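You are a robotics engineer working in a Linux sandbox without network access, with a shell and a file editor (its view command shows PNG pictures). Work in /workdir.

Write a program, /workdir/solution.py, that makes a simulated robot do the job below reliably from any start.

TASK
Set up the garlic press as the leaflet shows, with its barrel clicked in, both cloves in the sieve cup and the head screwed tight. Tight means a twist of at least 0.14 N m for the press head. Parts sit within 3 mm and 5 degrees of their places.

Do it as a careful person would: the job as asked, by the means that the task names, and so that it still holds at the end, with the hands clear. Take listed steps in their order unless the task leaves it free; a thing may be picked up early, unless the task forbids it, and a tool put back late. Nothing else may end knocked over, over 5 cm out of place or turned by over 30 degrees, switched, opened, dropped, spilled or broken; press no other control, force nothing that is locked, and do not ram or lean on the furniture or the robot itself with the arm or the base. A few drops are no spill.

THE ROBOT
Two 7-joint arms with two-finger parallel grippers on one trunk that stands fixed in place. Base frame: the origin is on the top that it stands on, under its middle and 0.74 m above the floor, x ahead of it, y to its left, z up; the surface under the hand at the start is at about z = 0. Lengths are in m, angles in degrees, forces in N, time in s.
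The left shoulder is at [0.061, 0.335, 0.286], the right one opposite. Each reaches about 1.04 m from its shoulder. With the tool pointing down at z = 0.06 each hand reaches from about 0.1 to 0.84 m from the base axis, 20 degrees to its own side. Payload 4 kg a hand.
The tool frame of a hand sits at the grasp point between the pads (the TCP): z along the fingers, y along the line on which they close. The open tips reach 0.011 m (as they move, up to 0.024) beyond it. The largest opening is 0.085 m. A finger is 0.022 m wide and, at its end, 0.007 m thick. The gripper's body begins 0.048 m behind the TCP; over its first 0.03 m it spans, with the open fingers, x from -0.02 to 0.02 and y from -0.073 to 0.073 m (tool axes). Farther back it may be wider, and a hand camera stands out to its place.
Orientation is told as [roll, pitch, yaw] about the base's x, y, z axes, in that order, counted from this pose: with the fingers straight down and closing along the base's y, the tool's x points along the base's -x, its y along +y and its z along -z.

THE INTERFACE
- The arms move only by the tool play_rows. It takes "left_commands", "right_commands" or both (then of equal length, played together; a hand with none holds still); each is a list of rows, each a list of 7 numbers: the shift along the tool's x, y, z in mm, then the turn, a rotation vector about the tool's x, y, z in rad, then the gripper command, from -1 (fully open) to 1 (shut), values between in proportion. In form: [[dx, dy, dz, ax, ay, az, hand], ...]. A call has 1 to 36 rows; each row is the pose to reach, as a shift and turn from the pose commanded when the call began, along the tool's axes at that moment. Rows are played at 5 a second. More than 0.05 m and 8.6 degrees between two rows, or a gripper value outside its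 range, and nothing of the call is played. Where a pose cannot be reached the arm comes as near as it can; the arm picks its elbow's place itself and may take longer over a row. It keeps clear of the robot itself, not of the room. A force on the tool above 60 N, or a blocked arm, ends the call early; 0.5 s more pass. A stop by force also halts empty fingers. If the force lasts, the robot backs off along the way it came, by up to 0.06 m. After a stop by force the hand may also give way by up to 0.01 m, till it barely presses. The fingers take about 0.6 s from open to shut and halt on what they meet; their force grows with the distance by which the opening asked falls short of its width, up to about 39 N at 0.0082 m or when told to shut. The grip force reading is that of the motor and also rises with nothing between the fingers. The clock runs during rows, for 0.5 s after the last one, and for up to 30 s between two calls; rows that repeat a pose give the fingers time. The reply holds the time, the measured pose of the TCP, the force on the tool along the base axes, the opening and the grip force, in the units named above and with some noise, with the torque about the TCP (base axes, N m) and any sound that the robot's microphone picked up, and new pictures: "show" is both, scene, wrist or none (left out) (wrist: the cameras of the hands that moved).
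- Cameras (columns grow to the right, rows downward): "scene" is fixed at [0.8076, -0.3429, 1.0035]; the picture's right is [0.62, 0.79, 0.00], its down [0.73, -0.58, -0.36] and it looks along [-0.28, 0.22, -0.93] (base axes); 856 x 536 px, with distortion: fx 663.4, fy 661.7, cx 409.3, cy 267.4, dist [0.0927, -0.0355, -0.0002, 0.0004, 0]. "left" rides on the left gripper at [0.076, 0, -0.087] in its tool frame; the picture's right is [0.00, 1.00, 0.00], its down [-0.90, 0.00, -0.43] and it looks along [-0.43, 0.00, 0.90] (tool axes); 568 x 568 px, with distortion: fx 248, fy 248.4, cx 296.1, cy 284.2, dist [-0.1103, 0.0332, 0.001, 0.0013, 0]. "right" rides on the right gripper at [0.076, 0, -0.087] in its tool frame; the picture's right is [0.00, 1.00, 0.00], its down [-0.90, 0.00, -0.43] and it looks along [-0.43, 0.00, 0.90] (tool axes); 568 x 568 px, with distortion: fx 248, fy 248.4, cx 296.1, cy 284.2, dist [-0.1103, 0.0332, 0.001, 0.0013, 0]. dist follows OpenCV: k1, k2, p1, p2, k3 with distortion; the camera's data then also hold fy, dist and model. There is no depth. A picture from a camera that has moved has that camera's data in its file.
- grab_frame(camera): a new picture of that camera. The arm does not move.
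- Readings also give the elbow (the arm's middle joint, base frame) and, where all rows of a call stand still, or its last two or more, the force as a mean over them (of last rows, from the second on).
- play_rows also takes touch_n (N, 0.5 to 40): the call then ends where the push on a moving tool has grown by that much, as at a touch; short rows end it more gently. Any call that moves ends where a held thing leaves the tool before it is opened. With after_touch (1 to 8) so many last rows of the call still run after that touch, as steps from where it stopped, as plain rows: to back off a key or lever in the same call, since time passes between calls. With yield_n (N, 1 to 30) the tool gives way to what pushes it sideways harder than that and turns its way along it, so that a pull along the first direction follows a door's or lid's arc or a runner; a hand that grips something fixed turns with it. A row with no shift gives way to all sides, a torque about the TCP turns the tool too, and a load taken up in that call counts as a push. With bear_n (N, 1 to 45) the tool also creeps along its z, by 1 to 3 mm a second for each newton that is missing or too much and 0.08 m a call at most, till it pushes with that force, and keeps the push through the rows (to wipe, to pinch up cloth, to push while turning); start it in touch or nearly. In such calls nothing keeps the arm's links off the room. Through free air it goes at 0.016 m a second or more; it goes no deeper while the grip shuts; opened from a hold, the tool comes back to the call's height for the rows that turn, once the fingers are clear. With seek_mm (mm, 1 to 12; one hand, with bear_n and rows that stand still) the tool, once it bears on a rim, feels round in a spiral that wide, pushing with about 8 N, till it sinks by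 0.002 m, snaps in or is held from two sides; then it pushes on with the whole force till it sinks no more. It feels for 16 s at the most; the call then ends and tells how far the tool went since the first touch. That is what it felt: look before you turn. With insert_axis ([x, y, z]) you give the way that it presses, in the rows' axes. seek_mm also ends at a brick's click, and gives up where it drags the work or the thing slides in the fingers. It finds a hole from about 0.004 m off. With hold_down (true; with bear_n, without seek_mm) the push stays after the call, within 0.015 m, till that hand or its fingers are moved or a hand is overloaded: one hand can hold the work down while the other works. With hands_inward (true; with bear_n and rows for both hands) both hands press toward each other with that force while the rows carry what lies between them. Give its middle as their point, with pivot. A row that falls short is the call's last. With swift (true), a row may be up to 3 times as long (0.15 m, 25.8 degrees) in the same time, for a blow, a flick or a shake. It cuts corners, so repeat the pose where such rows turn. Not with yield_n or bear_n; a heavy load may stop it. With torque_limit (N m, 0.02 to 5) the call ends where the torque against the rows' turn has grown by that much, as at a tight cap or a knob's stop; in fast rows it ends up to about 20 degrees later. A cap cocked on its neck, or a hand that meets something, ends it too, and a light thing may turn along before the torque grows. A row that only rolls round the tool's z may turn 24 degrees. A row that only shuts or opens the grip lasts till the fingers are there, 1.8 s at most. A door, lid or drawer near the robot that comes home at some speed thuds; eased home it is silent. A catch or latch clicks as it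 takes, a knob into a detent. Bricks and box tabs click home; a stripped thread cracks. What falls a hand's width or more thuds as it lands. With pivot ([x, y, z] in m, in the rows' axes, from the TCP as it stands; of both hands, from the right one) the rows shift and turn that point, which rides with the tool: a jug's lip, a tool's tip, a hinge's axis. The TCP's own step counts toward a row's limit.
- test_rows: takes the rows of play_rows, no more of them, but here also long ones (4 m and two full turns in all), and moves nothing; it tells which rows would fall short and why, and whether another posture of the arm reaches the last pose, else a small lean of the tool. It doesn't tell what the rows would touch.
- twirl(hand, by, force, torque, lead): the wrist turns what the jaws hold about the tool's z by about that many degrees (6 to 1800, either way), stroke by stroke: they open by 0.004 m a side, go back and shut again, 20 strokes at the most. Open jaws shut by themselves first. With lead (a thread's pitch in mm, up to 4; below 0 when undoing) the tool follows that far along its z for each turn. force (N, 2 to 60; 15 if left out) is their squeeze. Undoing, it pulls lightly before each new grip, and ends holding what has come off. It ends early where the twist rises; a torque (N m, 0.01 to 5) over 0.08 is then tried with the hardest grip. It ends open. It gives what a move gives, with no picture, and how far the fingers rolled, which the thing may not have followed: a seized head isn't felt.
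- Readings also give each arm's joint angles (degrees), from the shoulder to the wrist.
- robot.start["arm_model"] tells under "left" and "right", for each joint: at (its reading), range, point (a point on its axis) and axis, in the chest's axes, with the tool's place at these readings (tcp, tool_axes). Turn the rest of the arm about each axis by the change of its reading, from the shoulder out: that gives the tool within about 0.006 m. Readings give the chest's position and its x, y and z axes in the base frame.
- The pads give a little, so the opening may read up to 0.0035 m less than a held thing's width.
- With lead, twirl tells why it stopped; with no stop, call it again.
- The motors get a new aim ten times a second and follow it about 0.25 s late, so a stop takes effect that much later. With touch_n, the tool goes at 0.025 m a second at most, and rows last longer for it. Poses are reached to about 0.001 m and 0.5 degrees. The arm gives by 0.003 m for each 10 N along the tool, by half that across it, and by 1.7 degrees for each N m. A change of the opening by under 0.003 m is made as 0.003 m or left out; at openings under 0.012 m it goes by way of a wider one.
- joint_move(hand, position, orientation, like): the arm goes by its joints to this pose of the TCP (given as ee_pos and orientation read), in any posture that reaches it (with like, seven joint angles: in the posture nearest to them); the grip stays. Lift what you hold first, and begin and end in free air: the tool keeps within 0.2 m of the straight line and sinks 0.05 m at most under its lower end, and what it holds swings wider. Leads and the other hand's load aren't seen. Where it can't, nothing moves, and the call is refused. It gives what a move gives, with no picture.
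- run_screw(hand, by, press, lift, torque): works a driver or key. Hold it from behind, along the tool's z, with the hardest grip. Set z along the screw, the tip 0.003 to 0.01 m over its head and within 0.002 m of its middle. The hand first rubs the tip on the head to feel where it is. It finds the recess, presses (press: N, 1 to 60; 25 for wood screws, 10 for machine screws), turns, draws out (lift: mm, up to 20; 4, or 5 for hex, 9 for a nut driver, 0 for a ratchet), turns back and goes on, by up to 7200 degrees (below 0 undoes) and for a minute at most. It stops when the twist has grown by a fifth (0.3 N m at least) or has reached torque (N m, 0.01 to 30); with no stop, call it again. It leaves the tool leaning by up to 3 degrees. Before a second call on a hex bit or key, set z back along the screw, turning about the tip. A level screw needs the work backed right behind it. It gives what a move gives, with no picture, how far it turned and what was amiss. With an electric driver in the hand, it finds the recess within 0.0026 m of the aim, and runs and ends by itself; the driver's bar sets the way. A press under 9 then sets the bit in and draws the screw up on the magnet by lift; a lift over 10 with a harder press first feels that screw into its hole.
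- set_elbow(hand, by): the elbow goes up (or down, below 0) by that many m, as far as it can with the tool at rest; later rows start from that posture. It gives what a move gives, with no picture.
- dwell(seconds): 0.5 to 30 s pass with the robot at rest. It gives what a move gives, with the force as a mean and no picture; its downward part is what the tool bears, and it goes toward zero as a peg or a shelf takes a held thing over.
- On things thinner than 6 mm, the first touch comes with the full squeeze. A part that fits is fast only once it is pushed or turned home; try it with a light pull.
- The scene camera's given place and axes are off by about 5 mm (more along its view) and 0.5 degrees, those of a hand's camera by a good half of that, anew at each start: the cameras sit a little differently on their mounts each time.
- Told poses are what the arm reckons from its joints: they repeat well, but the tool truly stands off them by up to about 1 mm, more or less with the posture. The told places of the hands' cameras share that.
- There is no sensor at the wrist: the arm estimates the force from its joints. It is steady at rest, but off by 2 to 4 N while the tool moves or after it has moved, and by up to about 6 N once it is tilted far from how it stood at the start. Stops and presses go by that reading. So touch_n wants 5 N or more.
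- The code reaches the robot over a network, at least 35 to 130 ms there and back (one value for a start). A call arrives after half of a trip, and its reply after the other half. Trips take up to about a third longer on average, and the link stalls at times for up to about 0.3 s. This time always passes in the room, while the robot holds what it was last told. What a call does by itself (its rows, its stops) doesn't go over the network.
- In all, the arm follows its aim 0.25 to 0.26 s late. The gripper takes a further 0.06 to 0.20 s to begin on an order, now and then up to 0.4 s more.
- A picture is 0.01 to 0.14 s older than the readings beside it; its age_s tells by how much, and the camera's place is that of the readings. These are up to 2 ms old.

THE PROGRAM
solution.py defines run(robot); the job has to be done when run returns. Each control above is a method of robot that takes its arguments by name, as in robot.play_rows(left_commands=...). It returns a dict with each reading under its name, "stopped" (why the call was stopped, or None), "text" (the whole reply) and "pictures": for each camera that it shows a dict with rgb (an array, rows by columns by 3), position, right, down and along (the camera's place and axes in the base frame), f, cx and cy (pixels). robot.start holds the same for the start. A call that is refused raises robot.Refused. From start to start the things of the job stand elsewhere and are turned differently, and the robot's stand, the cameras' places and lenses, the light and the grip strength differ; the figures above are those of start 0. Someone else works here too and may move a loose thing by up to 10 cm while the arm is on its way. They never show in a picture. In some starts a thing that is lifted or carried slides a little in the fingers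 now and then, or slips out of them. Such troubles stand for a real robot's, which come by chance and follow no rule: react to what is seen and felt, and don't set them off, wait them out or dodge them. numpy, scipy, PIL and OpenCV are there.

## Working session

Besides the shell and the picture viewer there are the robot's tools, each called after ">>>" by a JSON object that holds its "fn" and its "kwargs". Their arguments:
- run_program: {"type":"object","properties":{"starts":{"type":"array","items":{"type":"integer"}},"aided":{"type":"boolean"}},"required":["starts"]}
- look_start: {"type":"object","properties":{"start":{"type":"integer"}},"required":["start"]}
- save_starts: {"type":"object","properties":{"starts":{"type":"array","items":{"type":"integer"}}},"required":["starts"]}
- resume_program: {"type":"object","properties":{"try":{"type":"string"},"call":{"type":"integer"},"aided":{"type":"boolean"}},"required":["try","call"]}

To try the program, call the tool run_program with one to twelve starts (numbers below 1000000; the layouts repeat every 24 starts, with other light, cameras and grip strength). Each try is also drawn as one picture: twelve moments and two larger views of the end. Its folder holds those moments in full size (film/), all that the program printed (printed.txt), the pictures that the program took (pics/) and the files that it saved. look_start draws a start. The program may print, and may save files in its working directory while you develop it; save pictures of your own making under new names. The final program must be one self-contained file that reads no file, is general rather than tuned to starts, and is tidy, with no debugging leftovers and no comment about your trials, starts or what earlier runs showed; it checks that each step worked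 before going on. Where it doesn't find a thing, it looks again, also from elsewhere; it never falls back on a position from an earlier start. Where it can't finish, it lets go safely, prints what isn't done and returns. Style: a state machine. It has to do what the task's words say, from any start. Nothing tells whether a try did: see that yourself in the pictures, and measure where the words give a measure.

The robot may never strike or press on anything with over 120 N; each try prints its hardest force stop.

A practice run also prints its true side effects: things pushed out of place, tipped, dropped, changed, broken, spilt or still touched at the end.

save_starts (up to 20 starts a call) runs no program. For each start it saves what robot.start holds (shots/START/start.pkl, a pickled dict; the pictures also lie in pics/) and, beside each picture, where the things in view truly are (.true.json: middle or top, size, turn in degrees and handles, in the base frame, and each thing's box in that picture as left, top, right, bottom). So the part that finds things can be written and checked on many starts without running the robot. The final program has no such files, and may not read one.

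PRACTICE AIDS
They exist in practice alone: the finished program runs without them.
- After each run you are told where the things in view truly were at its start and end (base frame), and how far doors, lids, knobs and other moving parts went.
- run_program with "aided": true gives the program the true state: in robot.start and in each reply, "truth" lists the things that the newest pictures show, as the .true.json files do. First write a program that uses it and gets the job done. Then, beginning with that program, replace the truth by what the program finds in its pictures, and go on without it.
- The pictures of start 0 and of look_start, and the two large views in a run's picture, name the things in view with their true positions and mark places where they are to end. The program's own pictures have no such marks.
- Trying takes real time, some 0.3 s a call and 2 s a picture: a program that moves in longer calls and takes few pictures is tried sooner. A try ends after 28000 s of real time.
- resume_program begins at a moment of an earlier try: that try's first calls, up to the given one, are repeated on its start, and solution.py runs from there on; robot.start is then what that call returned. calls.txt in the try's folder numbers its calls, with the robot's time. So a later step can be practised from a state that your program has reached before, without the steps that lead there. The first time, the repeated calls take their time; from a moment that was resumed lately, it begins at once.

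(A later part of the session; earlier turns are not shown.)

```bash
cd /workdir; cat src/c_arm.py src/d_room.py
```

```text
# ----------------------------------------------------------------------------
# The arms
# ----------------------------------------------------------------------------

class Trouble(Exception):
    """A step went wrong in a way that another attempt may put right."""


class Dropped(Trouble):
    """The held thing has left the fingers."""


def euler_zyz(R):
    return np.degrees(np.stack([np.arctan2(R[..., 1, 2], R[..., 0, 2]), np.arccos(np.clip(R[..., 2, 2], -1, 1)),
                                np.arctan2(R[..., 2, 1], -R[..., 2, 0])], -1))


class Chain:
    """Kinematics of one arm; joint angles are in degrees and come in stacks."""

    UPPER, FORE, HAND = 0.4208, 0.3143, 0.3095
    SWIVELS = np.radians([0, -15, 15, -30, 30, -50, 50, -70, 70])

    def __init__(self, start, side):
        model = start["arm_model"][side]
        chest = pose(np.transpose(start["chest axes"]), start["chest position"])
        self.zero = np.array(model["at"])
        self.low, self.high = np.transpose(model["range"])
        self.points = apply(chest, np.array(model["point"]))
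        self.axes = unit(np.array(model["axis"]) @ chest[:3, :3].T)
        self.tool = chest @ pose(Rotation.from_matrix(np.transpose(model["tool_axes"])).as_matrix(), model["tcp"])
        self.shoulder = np.r_[self.points[0, :2], self.points[1, 2]]
        self.sense = np.sign(self.axes[0, 2])
        self.cross = np.cross(np.eye(3), self.axes[:, None])

    def forward(self, q):
        """Tool poses, and a point on each joint's axis with that axis."""
        a = np.radians(q - self.zero)[..., None, None]
        steps = np.tile(np.eye(4), q.shape + (1, 1))
        steps[..., :3, :3] += np.sin(a) * self.cross + (1 - np.cos(a)) * (self.cross @ self.cross)
        steps[..., :3, 3] = self.points - (steps[..., :3, :3] @ self.points[..., None])[..., 0]
        for j in range(1, 7):
            steps[:, j] = steps[:, j - 1] @ steps[:, j]
        turned = steps[..., :3, :3]
        return (steps[:, 6] @ self.tool, (turned @ self.points[..., None])[..., 0] + steps[..., :3, 3],
                (turned @ self.axes[..., None])[..., 0])

    def solve(self, targets, q, rounds=12):
        """The postures nearest to q that reach the targets, and which of them do."""
        for _ in range(rounds):
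            T, points, axes = self.forward(q)
            miss = np.c_[targets[:, :3, 3] - T[:, :3, 3],
                         Rotation.from_matrix(targets[:, :3, :3] @ T[:, :3, :3].swapaxes(1, 2)).as_rotvec()]
            reached = np.linalg.norm(miss * [1, 1, 1, 0.1, 0.1, 0.1], axis=1) < 0.0003
            if reached.all():
                break
            J = np.concatenate([np.cross(axes, T[:, None, :3, 3] - points), axes], 2)
            step = np.degrees(J @ np.linalg.solve(J.swapaxes(1, 2) @ J + 1e-4 * np.eye(6), miss[..., None]))[..., 0]
            step /= np.maximum(1, np.abs(step).max(1, keepdims=True) / 15)
            q = np.clip(q + step, self.low + 3, self.high - 3)
        return q, reached

    def follow(self, q, *targets):
        """Postures along straight ways from posture q through the targets, or None."""
        way, T = [q[None]], self.forward(q[None])[0][0]
        for target in targets:
            distance, angle = gap(T, target)
            for T in between(T, target, 1 + int(distance / 0.012 + angle / 12)):
                q, reached = self.solve(T[None], way[-1])
                if not reached[0] or np.abs(q - way[-1]).max() > 20:
                    return None
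                way.append(q)
        return np.vstack(way)

    def postures(self, targets):
        """Rough postures for the targets: the number of the target of each, and the angles."""
        wrist = targets[:, :3, 3] - self.HAND * targets[:, :3, 2] - self.shoulder
        span = np.linalg.norm(wrist, axis=1)
        which = np.flatnonzero((span > 0.245) & (span < 0.733))
        wrist, span = wrist[which, None], span[which, None, None]
        out = wrist / span
        above = unit(UP - out * out[..., 2:])
        aside = np.cos(self.SWIVELS)[:, None] * above + np.sin(self.SWIVELS)[:, None] * np.cross(above, out)
        along = (self.UPPER ** 2 - self.FORE ** 2 + span ** 2) / (2 * span)
        elbow = along * out + np.sqrt(self.UPPER ** 2 - along ** 2) * aside
        upper, fore = elbow / self.UPPER, (wrist - elbow) / self.FORE
        hinge = unit(np.cross(upper, fore))
        bend = np.degrees(np.arccos(np.sum(upper * fore, -1, keepdims=True)))
        first = euler_zyz(np.stack([np.cross(hinge, upper), hinge, upper], -1))
        last = euler_zyz(np.stack([np.cross(hinge, fore), hinge, fore], -2) @ targets[which, None, :3, :3] * [-1, -1, 1])
        s = self.sense
        q = np.array([np.concatenate([a, bend, b], -1) for a in (first, first * [1, -1, 1] + [180, 0, 180])
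                      for b in (last, last * [1, -1, 1] + [180, 0, 180])])
        q = wrap(q * [s, 1, -s, 1, -s, 1, -s]).reshape(-1, 7)
        which = np.tile(np.repeat(which, len(self.SWIVELS)), 4)
        allowed = np.all((q > self.low + 3) & (q < self.high - 3), 1)
        return which[allowed], q[allowed]

    def strain(self, q):
        """How awkward postures are: twisted, near a joint's end or near a singularity."""
        room = np.minimum(q - self.low, self.high - q)
        return (np.sum((q * [1 / 150, 0, 1 / 70, 0, 1 / 110, 0, 1 / 300]) ** 2, 1)
                + np.sum(np.maximum(0, 1 - room / [25, 15, 25, 18, 25, 15, 30]) ** 2, 1) * 3
                + np.maximum(0, 1 - np.abs(q[:, 5]) / 20) ** 2)

    def balls(self, T, joints):
        """Centres of the balls that cover the arm and its hand; their radii are BALLS."""
        shoulder = np.broadcast_to(self.shoulder, joints[:, 0].shape)
        corners = [shoulder * [1, 1, 0.2], shoulder, joints[:, 3], joints[:, 5], T[:, :3, 3] - 0.175 * T[:, :3, 2]]
        links = [a + (b - a) * (i + 1) / count for a, b, count in zip(corners, corners[1:], (4, 8, 6, 3))
                 for i in range(count)]
        return np.concatenate([np.stack(links, 1), apply(T, HAND_BALLS[:, :3])], 1)


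HAND_BALLS = np.array([(0, 0, -0.125, 0.05), (0, 0.03, -0.065, 0.05), (0, -0.03, -0.065, 0.05), (0, 0.03, -0.01, 0.035),
                       (0, -0.03, -0.01, 0.035), (0.055, 0.02, -0.15, 0.036), (0.055, -0.02, -0.15, 0.036),
                       (0.08, 0, -0.097, 0.03)])
BALLS = np.r_[[0.055] * 3, 0.065, [0.052] * 7, 0.06, [0.048] * 5, 0.052, [0.043] * 3, HAND_BALLS[:, 3]]
LINKS = len(BALLS) - len(HAND_BALLS)
WIDE = 0.085


class Arm:
    """One arm with its gripper and camera, and what it last reported."""

    def __init__(self, robot, side, ear):
        self.robot, self.side, self.ear = robot, side, ear
        self.chain = Chain(robot.start, side)
        self.read(robot.start)
        self.aim, self.asked = self.T, WIDE
        self.mount = inv(self.T) @ camera_pose(robot.start["pictures"][side])
        self.calibrated = False
        self.load, self.hold = None, None

    def read(self, reply):
        side = self.side + "_"
        turned = Rotation.from_euler("xyz", reply[side + "orientation"], degrees=True).as_matrix()
        self.T = pose(turned @ TOOL_DOWN[:3, :3], reply[side + "ee_pos"])
        self.q = np.array(reply[side + "joint angles"], float)
        self.opening, self.squeeze = reply[side + "gripper_width"], reply[side + "gripper_force"]

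    def call(self, control, aim, **arguments):
        """Use a control that moves the arm. Returns whether a touch or a twist ended it."""
        try:
            reply = getattr(self.robot, control)(**arguments)
        except self.robot.Refused as refusal:
            raise Trouble(f"a move of the {self.side} arm was refused: {refusal}") from None
        self.read(reply)
        self.ear(reply["text"])
        stop = reply["stopped"] or ""
        short = "out of reach" in reply["text"]
        self.aim = self.T if stop or short or aim is None else aim
        if self.load:
            self.load.T = self.T @ self.hold
        if "left the tool" in stop:
            raise Dropped("it slipped out of the fingers")
        if short or stop and "asked" not in stop:
            raise Trouble(f"the {self.side} arm stopped short: {stop or 'out of reach'}")
        return bool(stop)

    def play(self, way, **feel):
        """Go through poses, one a row. Returns whether a touch or a twist ended the move."""
        for first in range(0, len(way), 36):
            part = way[first:first + 36]
            rows = [[*map(float, untwist(inv(self.aim) @ T) * [1000, 1000, 1000, 1, 1, 1]), 1 - 2 * self.asked / WIDE]
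                    for T in part]
            if self.call("play_rows", None if "bear_n" in feel else part[-1], **{self.side + "_commands": rows}, **feel):
                return True
        return False

    def move(self, target, pace=0.02, **feel):
        """Go straight to a pose by at most `pace` a row, making up for what the arm fell short by so far."""
        if gap(self.aim, self.T)[0] < 0.002:
            target = self.aim @ inv(self.T) @ target
        distance, angle = gap(self.aim, target)
        return self.play([*between(self.aim, target, max(1, math.ceil(max(distance / pace, angle / 6)))), target], **feel)

    def settle(self, target):
        """Go to a pose in free air, as closely as can be."""
        for _ in range(3):
            distance, angle = gap(self.T, target)
            if distance > 0.0003 or angle > 0.3:
                self.move(target)

    def jaws(self, opening):
        self.asked = float(np.clip(opening, 0.0, WIDE))
        self.play([self.aim] * 3)

    def swing(self, q):
        """Go by the joints to a posture."""
        target = self.chain.forward(q[None])[0][0]
        angles = Rotation.from_matrix((target @ TOOL_DOWN)[:3, :3]).as_euler("xyz", degrees=True)
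        self.call("joint_move", target, hand=self.side, position=target[:3, 3].tolist(),
                  orientation=angles.tolist(), like=q.tolist())
        if gap(self.T, target)[0] > 0.01:
            raise Trouble(f"the {self.side} arm did not arrive")


# ----------------------------------------------------------------------------
# What stands where, and how to get round it
# ----------------------------------------------------------------------------

class Thing:
    def __init__(self, name, kind=None):
        self.name, self.kind = name, kind or name
        self.shape = SHAPES[self.kind]
        self.T = None           # its pose as last seen
        self.doubt = 0.0        # how far (m) that pose may be off
        self.lost = True
        self.seated = False     # whether it is in its place on the stand

    def middle(self):
        return apply(self.T, self.shape.middle[None])[0]


@lru_cache(None)
def hand_points(millimetres):
    """Points on the gripper: close together on the fingers, farther apart and standing off behind them."""
    fine, middle, coarse = (hand_shape(millimetres).skin(*how) for how in ((0.006,), (0.01,), (0.015, 0.005)))
    return np.vstack([fine[fine[:, 2] > -0.02], middle[np.abs(middle[:, 2] + 0.043) < 0.023], coarse[coarse[:, 2] < -0.064]])


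def tool_points(opening, load=None, hold=None):
    points = hand_points(round(1000 * opening))
    return np.vstack([points, apply(hold, load.shape.skin(0.009))]) if load else points


def distances(shape, T, points):
    """Distances of points from a shape; exact only where they come near it."""
    local = (points - T[:3, 3]) @ T[:3, :3]
    d = np.linalg.norm(np.maximum(np.maximum(shape.low - local, local - shape.high), 0), axis=-1)
    near = d < 0.09
    d[near] = shape.distance(local[near])
    return d


class Balls:
    """An arm as it stands in the way of a camera."""

    def __init__(self, centres, radii):
        self.centres, self.radii = centres, radii

    def hides(self, points, eye, margin):
        way, to = unit(points - eye), self.centres - eye
        along = np.clip(way @ to.T, 0, np.linalg.norm(points - eye, axis=1)[:, None])
        return np.any(np.sum(to ** 2, 1) - 2 * along * (way @ to.T) + along ** 2 < (self.radii + margin) ** 2, 1)


def hidden(points, eye, screens):
    """Which points lie behind one of the screens, given as (shape, pose, margin)."""
    behind = np.zeros(len(points), bool)
    for shape, T, margin in screens:
        back = inv(T)
        behind[~behind] = shape.hides(apply(back, points[~behind]), apply(back, eye[None])[0], margin)
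    return behind


class Room:
    """The table with the things on it, the robot, and the space that the arms keep to."""

    REACH = np.array([(-0.2, -0.53), (0.72, 0.47)])
    PARKED = np.array([0.0, -15, 0, 65, 0, 110, 0])

    def __init__(self, arms):
        self.arms = arms
        self.things = {name: Thing(name) for name in SHAPES if name != "clove"}
        self.things.update({name: Thing(name, "clove") for name in ("first clove", "second clove")})
        self.random = np.random.default_rng(0)

    def known(self, skip=()):
        return [t for t in self.things.values() if t.T is not None and t not in skip]

    def obstacles(self, skip=()):
        return [(MAST, FLAT, 0.006)] + [(t.shape, t.T, t.doubt) for t in self.known(skip)]

    def loose(self):
        """The things that stand by themselves."""
        return [t for t in self.things.values() if not t.seated and all(t is not arm.load for arm in self.arms)]

    def parts(self, thing):
        """A thing's shape, for the stand with those of the parts seated on it, in its own frame."""
        riders = [t for t in self.known() if t.seated and thing.kind == "stand" and t.kind != "clove"]
        return [(t.shape, inv(thing.T) @ t.T) for t in [thing] + riders]

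    def put(self, thing, T, doubt):
        """Record where a thing is; seated parts go with the stand."""
        for rider in self.known():
            if rider.seated and thing.kind == "stand":
                rider.T = T @ inv(thing.T) @ rider.T
        thing.T, thing.doubt, thing.lost = T, doubt, False

    def platforms(self, kind):
        """What a thing of this kind can lie on other than the table: (height, pose, half sizes)."""
        stand, saucer, yoke = (self.things[name] for name in ("stand", "saucer", "yoke"))
        if kind in ("stand", "saucer"):
            return []
        found = [(0.015, stand.T, (0.085, 0.055))] if not stand.lost else []
        if kind == "clove" and not saucer.lost:
            found.append((0.004, saucer.T, (0.045, 0.045)))
        if kind == "clove" and yoke.seated:
            found.append((0.08, yoke.T, (0.07, 0.035)))
        return found

    def supports(self, kind, area):
        """The heights and areas where a thing of this kind may lie."""
        return [(0.0, area)] + [(height, T[:2, 3] + np.outer((-1, 1), (1, 1)) * np.hypot(*half))
                                for height, T, half in self.platforms(kind)]

    def rests_at(self, kind, place, height):
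        """Whether there is something at that height under a place."""
        under = [h for h, T, half in self.platforms(kind) if np.all(np.abs(apply(inv(T), place[None])[0, :2]) < half)]
        return height in under or not under and height == 0

    def has_room(self, thing, T):
        """Whether a thing could be at a pose without going through another."""
        points = apply(T, thing.shape.skin(0.009))
        return all(np.mean(distances(t.shape, t.T, points) < 0.002) < 0.25 and
                   np.linalg.norm(apply(T, thing.shape.middle[None])[0] - t.middle()) > 0.01
                   for t in self.known((thing,)) if not t.lost and (thing.kind, t.kind) != ("clove", "saucer"))

    def screens(self, looking=None):
        """What stands between a camera and the table: (shape, pose, margin)."""
        found = [(MAST, FLAT, 0.01)] + [(t.shape, t.T, 0.01) for t in self.known() if t.kind == "leaflet"]
        for arm in self.arms:
            balls = arm.chain.balls(*arm.chain.forward(arm.q[None])[:2])[0]
            count = LINKS - 1 if arm is looking else len(balls)
            found.append((Balls(np.vstack([balls[0] * [1, 1, 0.2], balls[:count]]), np.r_[BALLS[0], BALLS[:count]]), FLAT, 0.005))
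        if looking:
            found.append((hand_shape(round(1000 * looking.opening)), looking.T, 0.002))
        return found

    def free_spots(self, part):
        """Some clear spots of the table to put a part down on, with their costs."""
        spots = np.stack(np.meshgrid(np.arange(0.12, 0.73, 0.02), np.arange(-0.34, 0.37, 0.02), [0.03]), -1).reshape(-1, 3)
        clear = np.min([distances(shape, T, spots) - doubt for shape, T, doubt in self.obstacles((part,))], 0) - part.shape.radius
        spans = np.array([np.linalg.norm(spots[:, :2] - arm.chain.shoulder[:2], axis=1) for arm in self.arms])
        stand = self.things["stand"].middle()
        handy = np.abs(spans - 0.48) + 0.3 * np.array([np.linalg.norm(stand[:2] - arm.chain.shoulder[:2]) > 0.68
                                                       for arm in self.arms])[:, None]
        cost = (3 * np.linalg.norm(spots - stand, axis=1) + 2 * np.linalg.norm(spots - part.middle(), axis=1)
                + 3 * np.maximum(0, 1 - clear / 0.07) + 20 * np.maximum(0, handy.min(0) - 0.12))
        cost[(clear < 0.02) | (spans.min(0) < 0.17)] = np.inf
        chosen = []
        while len(chosen) < 6 and np.isfinite(cost.min()):
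            chosen.append((spots[cost.argmin()], cost.min()))
            cost[np.linalg.norm(spots - chosen[-1][0], axis=1) < 0.07] = np.inf
        return chosen

    def bounds(self):
        """The space round the robot, widened where things of the job stand."""
        places = [t.middle()[:2] + side for t in self.known() if t.kind != "leaflet" for side in (-0.13, 0.13)]
        corners = np.vstack([self.REACH, *places])
        return corners.min(0), corners.max(0)

    def tool_gaps(self, tools, points, skip=()):
        """For each tool pose, how far the points that ride with it keep from the table and the things."""
        floor = 0.28 if self.things["leaflet"].T is None else 0.0
        gaps = (tools[:, 2, :3] @ points.T).min(1) + tools[:, 2, 3] - floor
        middle = (points.min(0) + points.max(0)) / 2
        radius, centres = np.linalg.norm(points - middle, axis=1).max(), apply(tools, middle[None])[:, 0]
        for shape, T, doubt in self.obstacles(skip):
            near = np.flatnonzero((distances(shape, T, centres) < radius + 0.035) & (gaps > 0))
            if len(near):
                local = apply(inv(T) @ tools[near], points)
                rows, columns = np.nonzero(np.all((local > shape.low - 0.035) & (local < shape.high + 0.035), 2))
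                np.minimum.at(gaps, near[rows], shape.distance(local[rows, columns]) - doubt)
        return gaps

    def arm_gaps(self, arm, q, skip=()):
        """For each posture, how far the arm keeps from the room, the things and the rest of the robot."""
        balls = arm.chain.balls(*arm.chain.forward(q)[:2])
        other, = (a for a in self.arms if a is not arm)
        others = other.chain.balls(*other.chain.forward(other.q[None])[:2])[0]
        low, high = self.bounds()
        gaps = np.minimum(balls[..., :2] - low, high - balls[..., :2]).min(2)
        gaps = np.minimum(gaps, (np.linalg.norm(balls[:, :, None] - others, axis=3) - BALLS).min(2) - 0.02)
        own = np.linalg.norm(balls[:, LINKS - 2:, None] - balls[:, None, :9], axis=3) - BALLS[:9]
        gaps[:, LINKS - 2:] = np.minimum(gaps[:, LINKS - 2:], own.min(2))
        links = balls[:, 4:LINKS]
        beneath = np.min([links[..., 2]] + [distances(shape, T, links) - doubt for shape, T, doubt in self.obstacles(skip)], 0)
        gaps[:, 4:LINKS] = np.minimum(gaps[:, 4:LINKS], beneath)
        return (gaps - BALLS)[:, 4:].min(1)

    def is_clear(self, arm, way, points, margin, skip=()):
        """Whether the arm may go through these postures."""
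        return (way is not None and self.arm_gaps(arm, way, skip).min() > 0.01
                and self.tool_gaps(arm.chain.forward(way)[0], points, skip).min() > margin)

    def postures(self, arm, targets, near=None, costs=0.0, skip=(), each=2):
        """Postures that reach one of the tool poses, the best first: (cost, number of the pose, angles)."""
        which, q = arm.chain.postures(targets)
        cost = arm.chain.strain(q) + np.broadcast_to(costs, len(targets))[which]
        if near is not None:
            cost += np.abs(q - near).max(1) / 200 + np.abs(q - near).sum(1) / 600
        given = Counter()
        order = np.argsort(cost)
        while len(order):
            batch, order = order[:120], order[120:]
            exact, reached = arm.chain.solve(targets[which[batch]], q[batch])
            for i in np.flatnonzero(reached & (self.arm_gaps(arm, exact, skip) > 0.02)):
                number = which[batch[i]]
                given[number] += 1
                if given[number] <= each:
                    yield cost[batch[i]], number, exact[i]
            order = order[np.array([given[number] < each for number in which[order]], bool)]

    def route(self, arm, goal):
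        """Postures to swing through to a goal. A load is carried as low as is safe."""
        chain, points, skip = arm.chain, tool_points(arm.opening, arm.load, arm.hold), (arm.load,)

        def spare(q):
            return np.minimum(self.arm_gaps(arm, q, skip) - 0.015,
                              self.tool_gaps(chain.forward(q)[0], points, skip) - 0.02)

        def heights(T):
            return (T[:, 2, :3] @ points.T).min(1) + T[:, 2, 3]

        shares, levels = (a.ravel() for a in np.meshgrid([0, 0.2, 0.4, 0.6, 0.8, 1], [0.04, 0.07, 0.11, 0.15, 0.22, 0.32]))
        seeds = arm.q + shares[:, None] * (goal - arm.q)
        targets = chain.forward(seeds)[0]
        targets[:, 2, 3] += levels - heights(targets)
        nodes = np.vstack([arm.q, goal, chain.solve(targets, seeds)[0]])
        for extra in (0, 120, 400):
            stray = self.random.normal(0, 1, (extra, 7)) * self.random.uniform(5, 50, (extra, 1))
            middles = arm.q + self.random.uniform(0, 1, (extra, 1)) * (goal - arm.q)
            nodes = np.vstack([nodes, np.clip(middles + stray, chain.low + 5, chain.high - 5)])
            spares = spare(nodes)
            kept = (spares > 0) | (np.arange(len(nodes)) < 2)
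            nodes, allowed = nodes[kept], np.minimum(spares[kept] - 0.001, 0)
            height = heights(chain.forward(nodes)[0])
            cost = 1 + np.abs(nodes[:, None] - nodes).max(2) / 20
            if arm.load:
                cost *= 1 + 12 * (height[:, None] + height)
            checked = set()
            for _ in range(250):
                before = dijkstra(cost, indices=1, return_predecessors=True)[1]
                path = [0]
                while path[-1] > 1 or len(path) == 1:
                    path.append(before[path[-1]])
                if path[-1] < 0:
                    break
                for a, b in zip(path, path[1:]):
                    if (a, b) not in checked:
                        checked.add((a, b))
                        way = np.linspace(nodes[a], nodes[b], 3 + int(np.abs(nodes[a] - nodes[b]).sum() / 5))
                        if spare(way).min() < min(allowed[a], allowed[b]):
                            cost[a, b] = cost[b, a] = 0
                            break
                else:
                    return nodes[path[1:]]
        raise Trouble(f"no free way for the {arm.side} arm")

    def travel(self, arm, goal):
        """Swing to a posture in stretches so short that the tool stays near a straight line."""
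        if np.abs(goal - arm.q).max() < 0.5:
            return
        stops = list(self.route(arm, goal))
        while stops:
            track = arm.chain.forward(np.linspace(arm.q, stops[0], 11))[0][:, :3, 3]
            bulge = np.linalg.norm(track - np.linspace(track[0], track[-1], 11), axis=1).max()
            if bulge > 0.12 or track[:, 2].min() < min(track[0, 2], track[-1, 2]) - 0.03:
                stops.insert(0, (arm.q + stops[0]) / 2)
            else:
                arm.swing(stops.pop(0))

    def park(self, arm):
        """Fold the arm up high, out of the way of the other arm and of the scene camera."""
        self.travel(arm, np.r_[self.PARKED[:6], np.clip(arm.q[6], -165, 165)])
```

```bash
cd /workdir; cat src/e_vision.py src/f_eyes.py
```

```text
# ----------------------------------------------------------------------------
# Pictures
# ----------------------------------------------------------------------------

def camera_pose(picture):
    axes = np.transpose([picture["right"], picture["down"], picture["along"]])
    return pose(Rotation.from_matrix(axes).as_matrix(), picture["position"])


def ramp(x, none, full):
    return np.clip((x - none) / (full - none), 0, 1)


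def sample(image, pixels):
    """The image's values at pixels of any array shape."""
    flat = pixels.reshape(-1, pixels.shape[-2], 2).astype(np.float32)
    values = cv2.remap(image, flat, None, cv2.INTER_LINEAR, borderMode=cv2.BORDER_REPLICATE)
    return values.reshape(pixels.shape[:-1] + image.shape[2:])


class View:
    """A picture with its camera's place and lens, and with its colours told from the table's."""

    CELL = 4
    FAINT = 0.03

    def __init__(self, picture, T, screens):
        self.T, self.screens = T, []
        self.error = 0.0        # how far (m) a place seen 1 m away may be off
        self.focal = np.array([picture["f"], picture.get("fy", picture["f"])])
        self.centre = np.array([picture["cx"], picture["cy"]])
        self.bend = np.array(picture.get("dist", np.zeros(5)), float)
        self.rgb = picture["rgb"].astype(np.float32)
        self.size = np.array(self.rgb.shape[1::-1])
        cells = np.stack(np.meshgrid(*(np.arange(0, n, self.CELL) + 1.5 for n in self.size)), -1)
        self.spots = self.ground(cells.reshape(-1, 2)).reshape(cells.shape[:2] + (3,))
        self.free = np.ones(cells.shape[:2], bool)
        for screen in screens:
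            self.screen(*screen)
        red, green, blue = np.log(cv2.GaussianBlur(self.rgb, (0, 0), 1.0) + 8).transpose(2, 0, 1)
        tone = np.dstack([(red + green + blue) / 3, red - green, green - blue])
        light, warm, yellow = (tone - self.table_tone(tone[1::self.CELL, 1::self.CELL])).transpose(2, 0, 1)
        green = ramp(warm, -0.07, -0.14) * ramp(yellow - warm, -0.02, 0.06) * ramp(light, -0.1, -0.3)
        brass = ramp(yellow, 0.25, 0.45) * ramp(warm, 0.04, 0.12)
        self.tints = {"green": green, "brass": brass,
                      "pale": ramp(yellow, -0.04, -0.09) * ramp(warm, -0.2, -0.13) * (1 - green),
                      "garlic": ramp(yellow, 0.04, 0.1) * ramp(warm, 0.03, -0.01) * ramp(light, -0.9, -0.6) * (1 - green),
                      "black": ramp(light, -0.6, -1.0) * (1 - green) * (1 - brass)}
        red, green, blue = np.log(cv2.GaussianBlur(self.rgb, (0, 0), 0.7) + 30).transpose(2, 0, 1)
        self.detail = np.dstack([(red + green + blue) / 3, red - green, green - blue])
        self.table = ramp(np.hypot(warm, yellow), 0.12, 0.06) * ramp(light, -1.2, -0.8)

    def screen(self, *screen):
        """Take note of something that stands before the table."""
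        self.screens.append(screen)
        self.free[self.free] = ~hidden(self.spots[self.free], self.T[:3, 3], [screen])

    def table_tone(self, tone):
        """The commonest colour of what lies flat before the robot."""
        ahead = np.all(np.abs(self.spots[..., :2] - (0.45, 0)) < (0.5, 0.4), -1)
        tones = tone[self.free & ahead] if np.sum(self.free & ahead) > 200 else tone.reshape(-1, 3)
        tones = tones[(tones[:, 1] > -0.03) & (tones[:, 2] > 0)]
        return np.median(tones, 0)

    def project(self, points, T=None):
        T = self.T if T is None else T
        local = (points - T[:3, 3]) @ T[:3, :3]
        x, y = np.moveaxis(local[..., :2] / np.maximum(local[..., 2:], 1e-4), -1, 0)
        k1, k2, p1, p2, k3 = self.bend
        r = np.minimum(x * x + y * y, 6)
        radial = 1 + r * (k1 + r * (k2 + r * k3))
        return self.centre + self.focal * np.stack([x * radial + 2 * p1 * x * y + p2 * (r + 2 * x * x),
                                                    y * radial + 2 * p2 * x * y + p1 * (r + 2 * y * y)], -1)

    def ground(self, pixels, height=0.0):
        """Where the rays of pixels meet a level plane."""
        flat = cv2.undistortPointsIter(((pixels - self.centre) / self.focal)[:, None], np.eye(3), self.bend,
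                                       None, None, (cv2.TERM_CRITERIA_COUNT, 15, 0))[:, 0]
        rays = unit(np.c_[flat, np.ones(len(flat))]) @ self.T[:3, :3].T
        return self.T[:3, 3] + rays * (self.T[2, 3] - height) / np.maximum(-rays[:, 2:], 0.05)

    def frames(self, pixels, border=3):
        return np.all((pixels > border) & (pixels < self.size - 1 - border), -1)

    def open_at(self, pixels):
        """Which pixels lie in the picture and show the table or something on it."""
        cells = np.clip(pixels // self.CELL, 0, np.array(self.free.shape[::-1]) - 1).astype(int)
        return self.frames(pixels) & self.free[cells[..., 1], cells[..., 0]]

    def scale(self, point):
        """Pixels for each metre at a point."""
        return self.focal[0] / np.linalg.norm(point - self.T[:3, 3])

    def across(self, points, directions, T=None):
        """The pixels of edge points and the edges' normals there."""
        pixels = self.project(points, T)
        return pixels, unit(self.project(points + 0.0005 * directions, T) - pixels)[:, ::-1] * [-1, 1]

    def nearest_edges(self, pixels, normals, reach):
        """For each pixel, how far along its normal the likeliest edge lies, and how clear (0 to 1) it is."""
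        steps = np.arange(-reach - 1, reach + 1.1, 0.5)
        line = pixels[:, None] + steps[:, None] * normals[:, None]
        beside = 1.2 * normals[:, None, ::-1] * [-1, 1]
        values = sum(sample(self.detail, line + k * beside) for k in (-1, 0, 1)) / 3
        slope = np.linalg.norm(values[:, 2:] - values[:, :-2], axis=2)
        before, here, after = slope[:, :-2], slope[:, 1:-1], slope[:, 2:]
        clear = here ** 2 / (here ** 2 + self.FAINT ** 2) * ((here >= before) & (here > after))
        best = np.arange(len(pixels)), np.argmax(clear * here ** 0.25 * np.exp(-(steps[2:-2] / reach) ** 2), 1)
        between_steps = 0.25 * (after - before)[best] / np.maximum((2 * here - before - after)[best], 1e-6)
        return steps[2:-2][best[1]] + np.clip(between_steps, -0.25, 0.25), clear[best]

    @lru_cache(8)
    def grain(self, blur):
        """The edges at a coarseness: their clearness times the cosine and sine of twice their angle."""
        smooth = cv2.GaussianBlur(self.detail, (0, 0), blur / 2)
        dx, dy = (cv2.Sobel(smooth, -1, *order, scale=max(1, blur / 2) / 8) for order in ((1, 0), (0, 1)))
        doubled = np.dstack([dx * dx - dy * dy, 2 * dx * dy]).reshape(*dx.shape[:2], 2, -1).sum(3)
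        return doubled / (np.linalg.norm(doubled, axis=2, keepdims=True) + (1.5 * self.FAINT) ** 2)


# ----------------------------------------------------------------------------
# Measuring and finding things
# ----------------------------------------------------------------------------

Fit = namedtuple("Fit", "T match seen merit")
ON_TABLE = np.array([0.02, 0.02, 0.0007, 0.004, 0.004, 0.3])


def outline(view, parts, T, screens=()):
    """The edges of rigidly joined parts, given as (shape, pose), that a view shows: points and
    directions in the frame T, and what share of the edges facing the camera they are."""
    eye = apply(inv(T), view.T[None, :3, 3])[0]
    spacing = max(3 / view.scale(T[:3, 3]), parts[0][0].radius / 40)
    lines = []
    for number, (shape, at) in enumerate(parts):
        points, directions = shape.edges(apply(inv(at), eye[None])[0], spacing)
        points = apply(at, points)
        seen = ~hidden(points, eye, [(*part, 0.0) for part in parts[:number] + parts[number + 1:]])
        lines.append((points[seen], directions[seen] @ at[:3, :3].T))
    points, directions = (np.vstack(column) for column in zip(*lines))
    placed = apply(T, points)
    seen = view.frames(view.project(placed)) & ~hidden(placed, view.T[:3, 3], [*view.screens, *screens])
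    return points[seen], directions[seen], seen.mean(), spacing


def fit(views, parts, T, spread=ON_TABLE, about=None, screens=(), reach=8, play=np.zeros(6)):
    """Move the pose T till the parts' edges lie on those in the views. `spread` says how far
    it may go along and about the axes of the frame `about`; `play` says the same of the
    camera on its mount. Returns the fit and the camera's correction."""
    about = shift(*apply(T, parts[0][0].middle[None])[0]) if about is None else about
    limits = np.r_[spread, play]
    unknown = np.flatnonzero(limits)
    x = np.zeros(12)

    def placed(x):
        return about @ twist(x[:6]) @ inv(about) @ T

    reaches = [reach, reach, max(3, reach * 0.7), max(3, reach * 0.45), 3, 2, 2, 1.5]
    for round_, reach in enumerate(reaches):
        if round_ % 3 == 0:
            lines = [outline(view, parts, placed(x), screens) for view in views]
            if min(len(line[0]) for line in lines) < 6:
                return Fit(T, 0.0, 0.0, 0.0), np.eye(4)
        nudged = [x + 1e-5 * np.eye(12)[i] for i in unknown]
        slopes, misses, clear = [], [], []
        for view, (points, directions, _, _) in zip(views, lines):
            now = placed(x)
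            pixels, normals = view.across(apply(now, points), directions @ now[:3, :3].T, view.T @ twist(x[6:]))
            moved = np.array([view.project(apply(placed(y), points), view.T @ twist(y[6:])) for y in nudged])
            slopes.append(np.sum((moved - pixels) * normals, 2).T / 1e-5 * limits[unknown])
            for column, values in zip((misses, clear), view.nearest_edges(pixels, normals, reach)):
                column.append(values)
        slopes, misses, clear = (np.concatenate(column) for column in (slopes, misses, clear))
        step, off = np.zeros(len(unknown)), x[unknown] / limits[unknown]
        for _ in range(4):
            weights = clear / (1 + ((misses - slopes @ step) / (0.35 * reach)) ** 2) ** 2 / reach ** 2
            step = np.linalg.solve((slopes.T * weights) @ slopes + np.eye(len(unknown)), slopes.T @ (weights * misses) - off)
        x[unknown] += step * limits[unknown]
    support = clear * ramp(np.abs(misses), 1.6, 0.8)
    merit = np.sum(support - 0.35) * lines[0][3] / parts[0][0].radius
    return Fit(placed(x), support.mean(), min(line[2] for line in lines), merit), twist(x[6:])


def seeds(view, shape, tint, area, height, count):
    """The places in an area that look most like a patch of this tint and size on the table."""
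    cell = max(0.002, shape.radius / 8)
    xs, ys = (np.arange(low, high, cell) for low, high in zip(*area))
    grid = np.stack(np.meshgrid(xs, ys, [height + np.min(shape.high - shape.low) / 2]), -1)[:, :, 0]
    pixels = view.project(grid)
    free = view.open_at(pixels) & ((grid - view.T[:3, 3]) @ view.T[:3, 2] > 0.02)
    inside, width = sample(view.tints[tint], pixels) * free, shape.radius / cell
    promise = cv2.GaussianBlur(inside, (0, 0), 0.4 * width) - 1.2 * cv2.GaussianBlur(inside, (0, 0), 1.3 * width)
    promise *= cv2.GaussianBlur(sample(view.table, pixels) * free + 0.15, (0, 0), 1.3 * width)
    peaks = (promise > 0.015) & (promise >= cv2.dilate(promise, np.ones((int(width) + 1,) * 2)))
    return grid[peaks][np.argsort(-promise[peaks])[:count]]


@lru_cache(None)
def painted(shape):
    """Points on the shape where it has its main tint."""
    main = shape.solids[0]
    points = Shape(main).skin(shape.radius / 10)
    points = points[shape.distance(points) > -0.0008]
    return points[np.linspace(0, len(points) - 1, 50).astype(int)]


def fill(view, shape, T, shifts=np.zeros((1, 3))):
    """What share of a shape's visible part has its tint, for each shift of its pose."""
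    pixels = view.project(apply(T, painted(shape)) + shifts[:, None])
    free = view.open_at(pixels)
    return np.sum(sample(view.tints[shape.solids[0].tint], pixels) * free, 1) / np.maximum(free.sum(1), 20)


def recognise(view, kind, place, height=0.0, screens=()):
    """The best fit of a thing of this kind that rests near a place."""
    shape = SHAPES[kind]
    step = max(shape.radius / 14, 1.2 / view.scale(place))
    offsets = step * np.arange(-round(0.6 * shape.radius / step), round(0.6 * shape.radius / step) + 1)
    shifts = np.stack(np.meshgrid(offsets, offsets, [0]), -1).reshape(-1, 3)
    grain = view.grain(round(1.5 * step * view.scale(place)))
    guesses = []
    for number, (R, period) in enumerate(RESTS[kind]):
        tries = []
        for yaw in np.arange(0, max(period, 1), 10 if shape.radius > 0.06 else 15):
            T = shape.resting(turn(2, yaw) @ R, place, height)
            points, directions = shape.edges(apply(inv(T), view.T[None, :3, 3])[0], 2 * step)
            points = apply(T, points)
            x, y = view.across(points, directions @ T[:3, :3].T)[1].T
            pixels = view.project(points + shifts[:, None])
            free = view.open_at(pixels)
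            along = np.sum(sample(grain, pixels) * np.c_[x * x - y * y, 2 * x * y], 2)
            score = np.sum(along * free, 1) / np.maximum(free.sum(1), 0.6 * len(points)) * (0.3 + fill(view, shape, T, shifts))
            tries.append((score.max(), shift(*shifts[score.argmax()]) @ T))
        guesses += [(score, number, T) for score, T in sorted(tries, key=lambda t: -t[0])[:2]]
    best = Fit(None, 0.0, 0.0, 0.0)
    for score, number, T in guesses:
        if score > 0.6 * max(guess[0] for guess in guesses):
            found = fit([view], [(shape, FLAT)], T, screens=screens, reach=max(3, 2 * step * view.scale(place)))[0]
            found = found._replace(merit=found.merit * (0.3 + fill(view, shape, found.T)[0]) * (0.9 if number else 1))
            best = max(best, found, key=lambda f: f.merit)
    return best


def find_leaflet(view, area):
    """The fit of the leaflet: white paper with a green panel at its lower right, and no white round it."""
    shape = SHAPES["leaflet"]
    paper = [(x, z) for x in (-195, -70, 65, 198) for z in (15, 100, 190, 270)]
    panel = [(x, z) for x in (95, 172) for z in (22, 45, 68)]
    around = [(x, z) for x in (-235, 235) for z in (40, 150, 260)] + [(x, z) for x in (-140, 0, 140) for z in (-25, 330)]
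    marks = apply(shape.solids[0].at, np.insert(np.array(paper + panel + around) / 1000, 1, 0, 1))
    groups = np.split(np.arange(len(marks)), np.cumsum([len(paper), len(panel)]))
    signs = [cv2.blur(view.tints["pale"], (5, 5)), cv2.blur(view.tints["green"], (5, 5)), 1 - view.tints["pale"]]

    def best_of(places, yaws):
        tries = []
        for yaw in yaws:
            pixels = view.project(apply(turn(2, yaw), marks) + places[:, None])
            free = view.open_at(pixels)
            score = unit(view.T[:3, 3] - places) @ (turn(2, yaw) @ shape.solids[0].at)[:3, 1] < -0.2
            for sign, group in zip(signs, groups):
                known = free[:, group]
                score = score * (np.sum(sample(sign, pixels[:, group]) * known, 1) + 0.4) / (known.sum(1) + 2)
            tries.append((score.max(), yaw, places[score.argmax()]))
        return max(tries, key=lambda t: t[0])

    def grid(low, high, step):
        return np.stack(np.meshgrid(*(np.arange(a, b, step) for a, b in zip(low, high)), [0]), -1).reshape(-1, 3)

    _, yaw, place = best_of(grid(*area, 0.02), np.arange(0, 360, 10))
    score, yaw, place = best_of(grid(place[:2] - 0.03, place[:2] + 0.03, 0.005), yaw + np.arange(-10, 11, 2))
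    found = fit([view], [(shape, FLAT)], shift(*place) @ turn(2, yaw), reach=0.02 * view.scale(place))[0]
    return found._replace(merit=score)


class Eyes:
    """Takes pictures and keeps the room's record of the things up to date."""

    AREA = np.array([(-0.1, -0.62), (1.08, 0.6)])
    IN_HAND = np.array([0.003, 0.0005, 0.002, 0.008, 0.05, 0.008])
    MOUNT_PLAY = np.array([0.004, 0.004, 0.004, 0.01, 0.01, 0.01])

    def __init__(self, robot, room):
        self.robot, self.room = robot, room

    def look(self, arm=None):
        """A new view from an arm's camera, or from the scene camera."""
        camera = arm.side if arm else "scene"
        reply = self.robot.grab_frame(camera=camera)
        for each in self.room.arms:
            each.read(reply)
        picture = reply["pictures"][camera]
        view = View(picture, arm.T @ arm.mount if arm else camera_pose(picture), self.room.screens(arm))
        view.error = (0.004 if arm.calibrated else 0.03) if arm else 0.02
        return view

    def in_front(self, thing):
        """What may hide a thing."""
        return [(t.shape, t.T, min(t.doubt, 0.003)) for t in self.room.known((thing,))
                if not t.lost and t.kind not in ("leaflet", "saucer") and not (t.seated and thing.kind == "stand")]

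    def note(self, view, thing, T):
        """Take over a pose, unless the record holds a better one that agrees with it."""
        way = view.T[:3, 3] - T[:3, 3]
        doubt = view.error * np.linalg.norm(way) / max(unit(way)[2], 0.3)
        if thing.lost or doubt < 1.5 * thing.doubt or gap(thing.T, T)[0] > 2 * doubt + 0.002:
            self.room.put(thing, T, doubt)

    def follow(self, view, thing):
        """Look for a thing where the record has it. True: it is there. False: it is gone.
        None: this view can't tell."""
        scale = view.scale(thing.middle())
        reach = np.clip(scale * (thing.doubt + 0.003) + view.error * view.focal[0], 4, 20)
        if not view.open_at(view.project(thing.middle()[None]))[0] and thing.shape.radius < 0.05:
            return None
        parts = self.room.parts(thing)
        found = fit([view], parts, thing.T, screens=self.in_front(thing), reach=reach)[0]
        if found.seen < 0.4 or scale * thing.shape.radius < 8:
            return None
        if found.match < 0.55 or fill(view, thing.shape, found.T)[0] < 0.1:
            return False if found.seen > 0.7 else None
        self.note(view, thing, found.T)
        return True

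    def search(self, view, wanted, least=0.6):
        """Look all over a view for lost things. The best fits claim their places first."""
        things = self.room.things
        if things["leaflet"] in wanted:
            found = find_leaflet(view, self.AREA)
            if found.merit > 0.33 and found.match > 0.45 and found.seen > 0.4:
                self.note(view, things["leaflet"], found.T)
                view.screen(things["leaflet"].shape, found.T, 0.01)
        for kinds in (("stand", "yoke", "saucer"), ("catch cup", "sieve cup", "barrel", "head"), ("clove",)):
            finds = []
            for kind in {thing.kind for thing in wanted} & set(kinds):
                shape = SHAPES[kind]
                for height, area in self.room.supports(kind, self.AREA):
                    for place in seeds(view, shape, shape.solids[0].tint, area, height, 4):
                        if self.room.rests_at(kind, place, height):
                            finds.append((recognise(view, kind, place, height), kind))
            for found, kind in sorted(finds, key=lambda find: -find[0].merit):
                thing = next((t for t in wanted if t.kind == kind and t.lost), None)
                if thing and found.match > least and found.seen > 0.45 and self.room.has_room(thing, found.T):
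                    self.note(view, thing, found.T)

    def update(self, view, wanted=None):
        """Check all things against a view, and look for those that have gone and for the wanted one.
        Returns the things that the view shows."""
        loose = self.room.loose()
        seen = {t: self.follow(view, t) for t in loose if not t.lost and t.kind != "leaflet"}
        missing = [t for t in loose if seen.get(t) is False or t is wanted and t.lost]
        for thing in missing:
            thing.lost = True
        self.search(view, missing)
        return [t for t in loose if seen.get(t) or t in missing and not t.lost]

    def in_hand(self, view, arm):
        """Measure how the held thing sits in the fingers."""
        thing = arm.load
        tries = [fit([view], [(thing.shape, FLAT)], arm.T @ guess @ arm.hold, self.IN_HAND, arm.T, self.in_front(thing))[0]
                 for guess in (FLAT, shift(z=0.005), turn(1, 8), turn(1, -8))]
        found = max(tries, key=lambda f: f.merit * (1.1 if f is tries[0] else 1))
        if found.match < 0.45:
            raise Trouble(f"the {thing.name} isn't seen in the fingers")
        arm.hold = inv(arm.T) @ found.T
        thing.T = found.T

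    def calibrate(self, arm, views):
        """Work out how the camera sits on its mount, from views of the stand."""
        stand = self.room.things["stand"]
        found, correction = fit(views, self.room.parts(stand), stand.T, reach=14, play=self.MOUNT_PLAY)
        if found.match < 0.55:
            raise Trouble("the views of the stand don't agree")
        arm.mount, arm.calibrated = arm.mount @ correction, True
        self.room.put(stand, found.T, 0.001)
        for view in views:
            view.T, view.error = view.T @ correction, 0.004
            self.update(view)

    def check(self, view, part):
        """Measure a part that should now be seated."""
        if part.kind in ("clove", "sieve cup"):
            return
        found = fit([view], [(part.shape, FLAT)], part.T, np.array([0.002, 0.002, 0.002, 0.02, 0.02, 0.03]), screens=self.in_front(part))[0]
        part.T = raised(found.T, part.T[2, 3] - found.T[2, 3])
```

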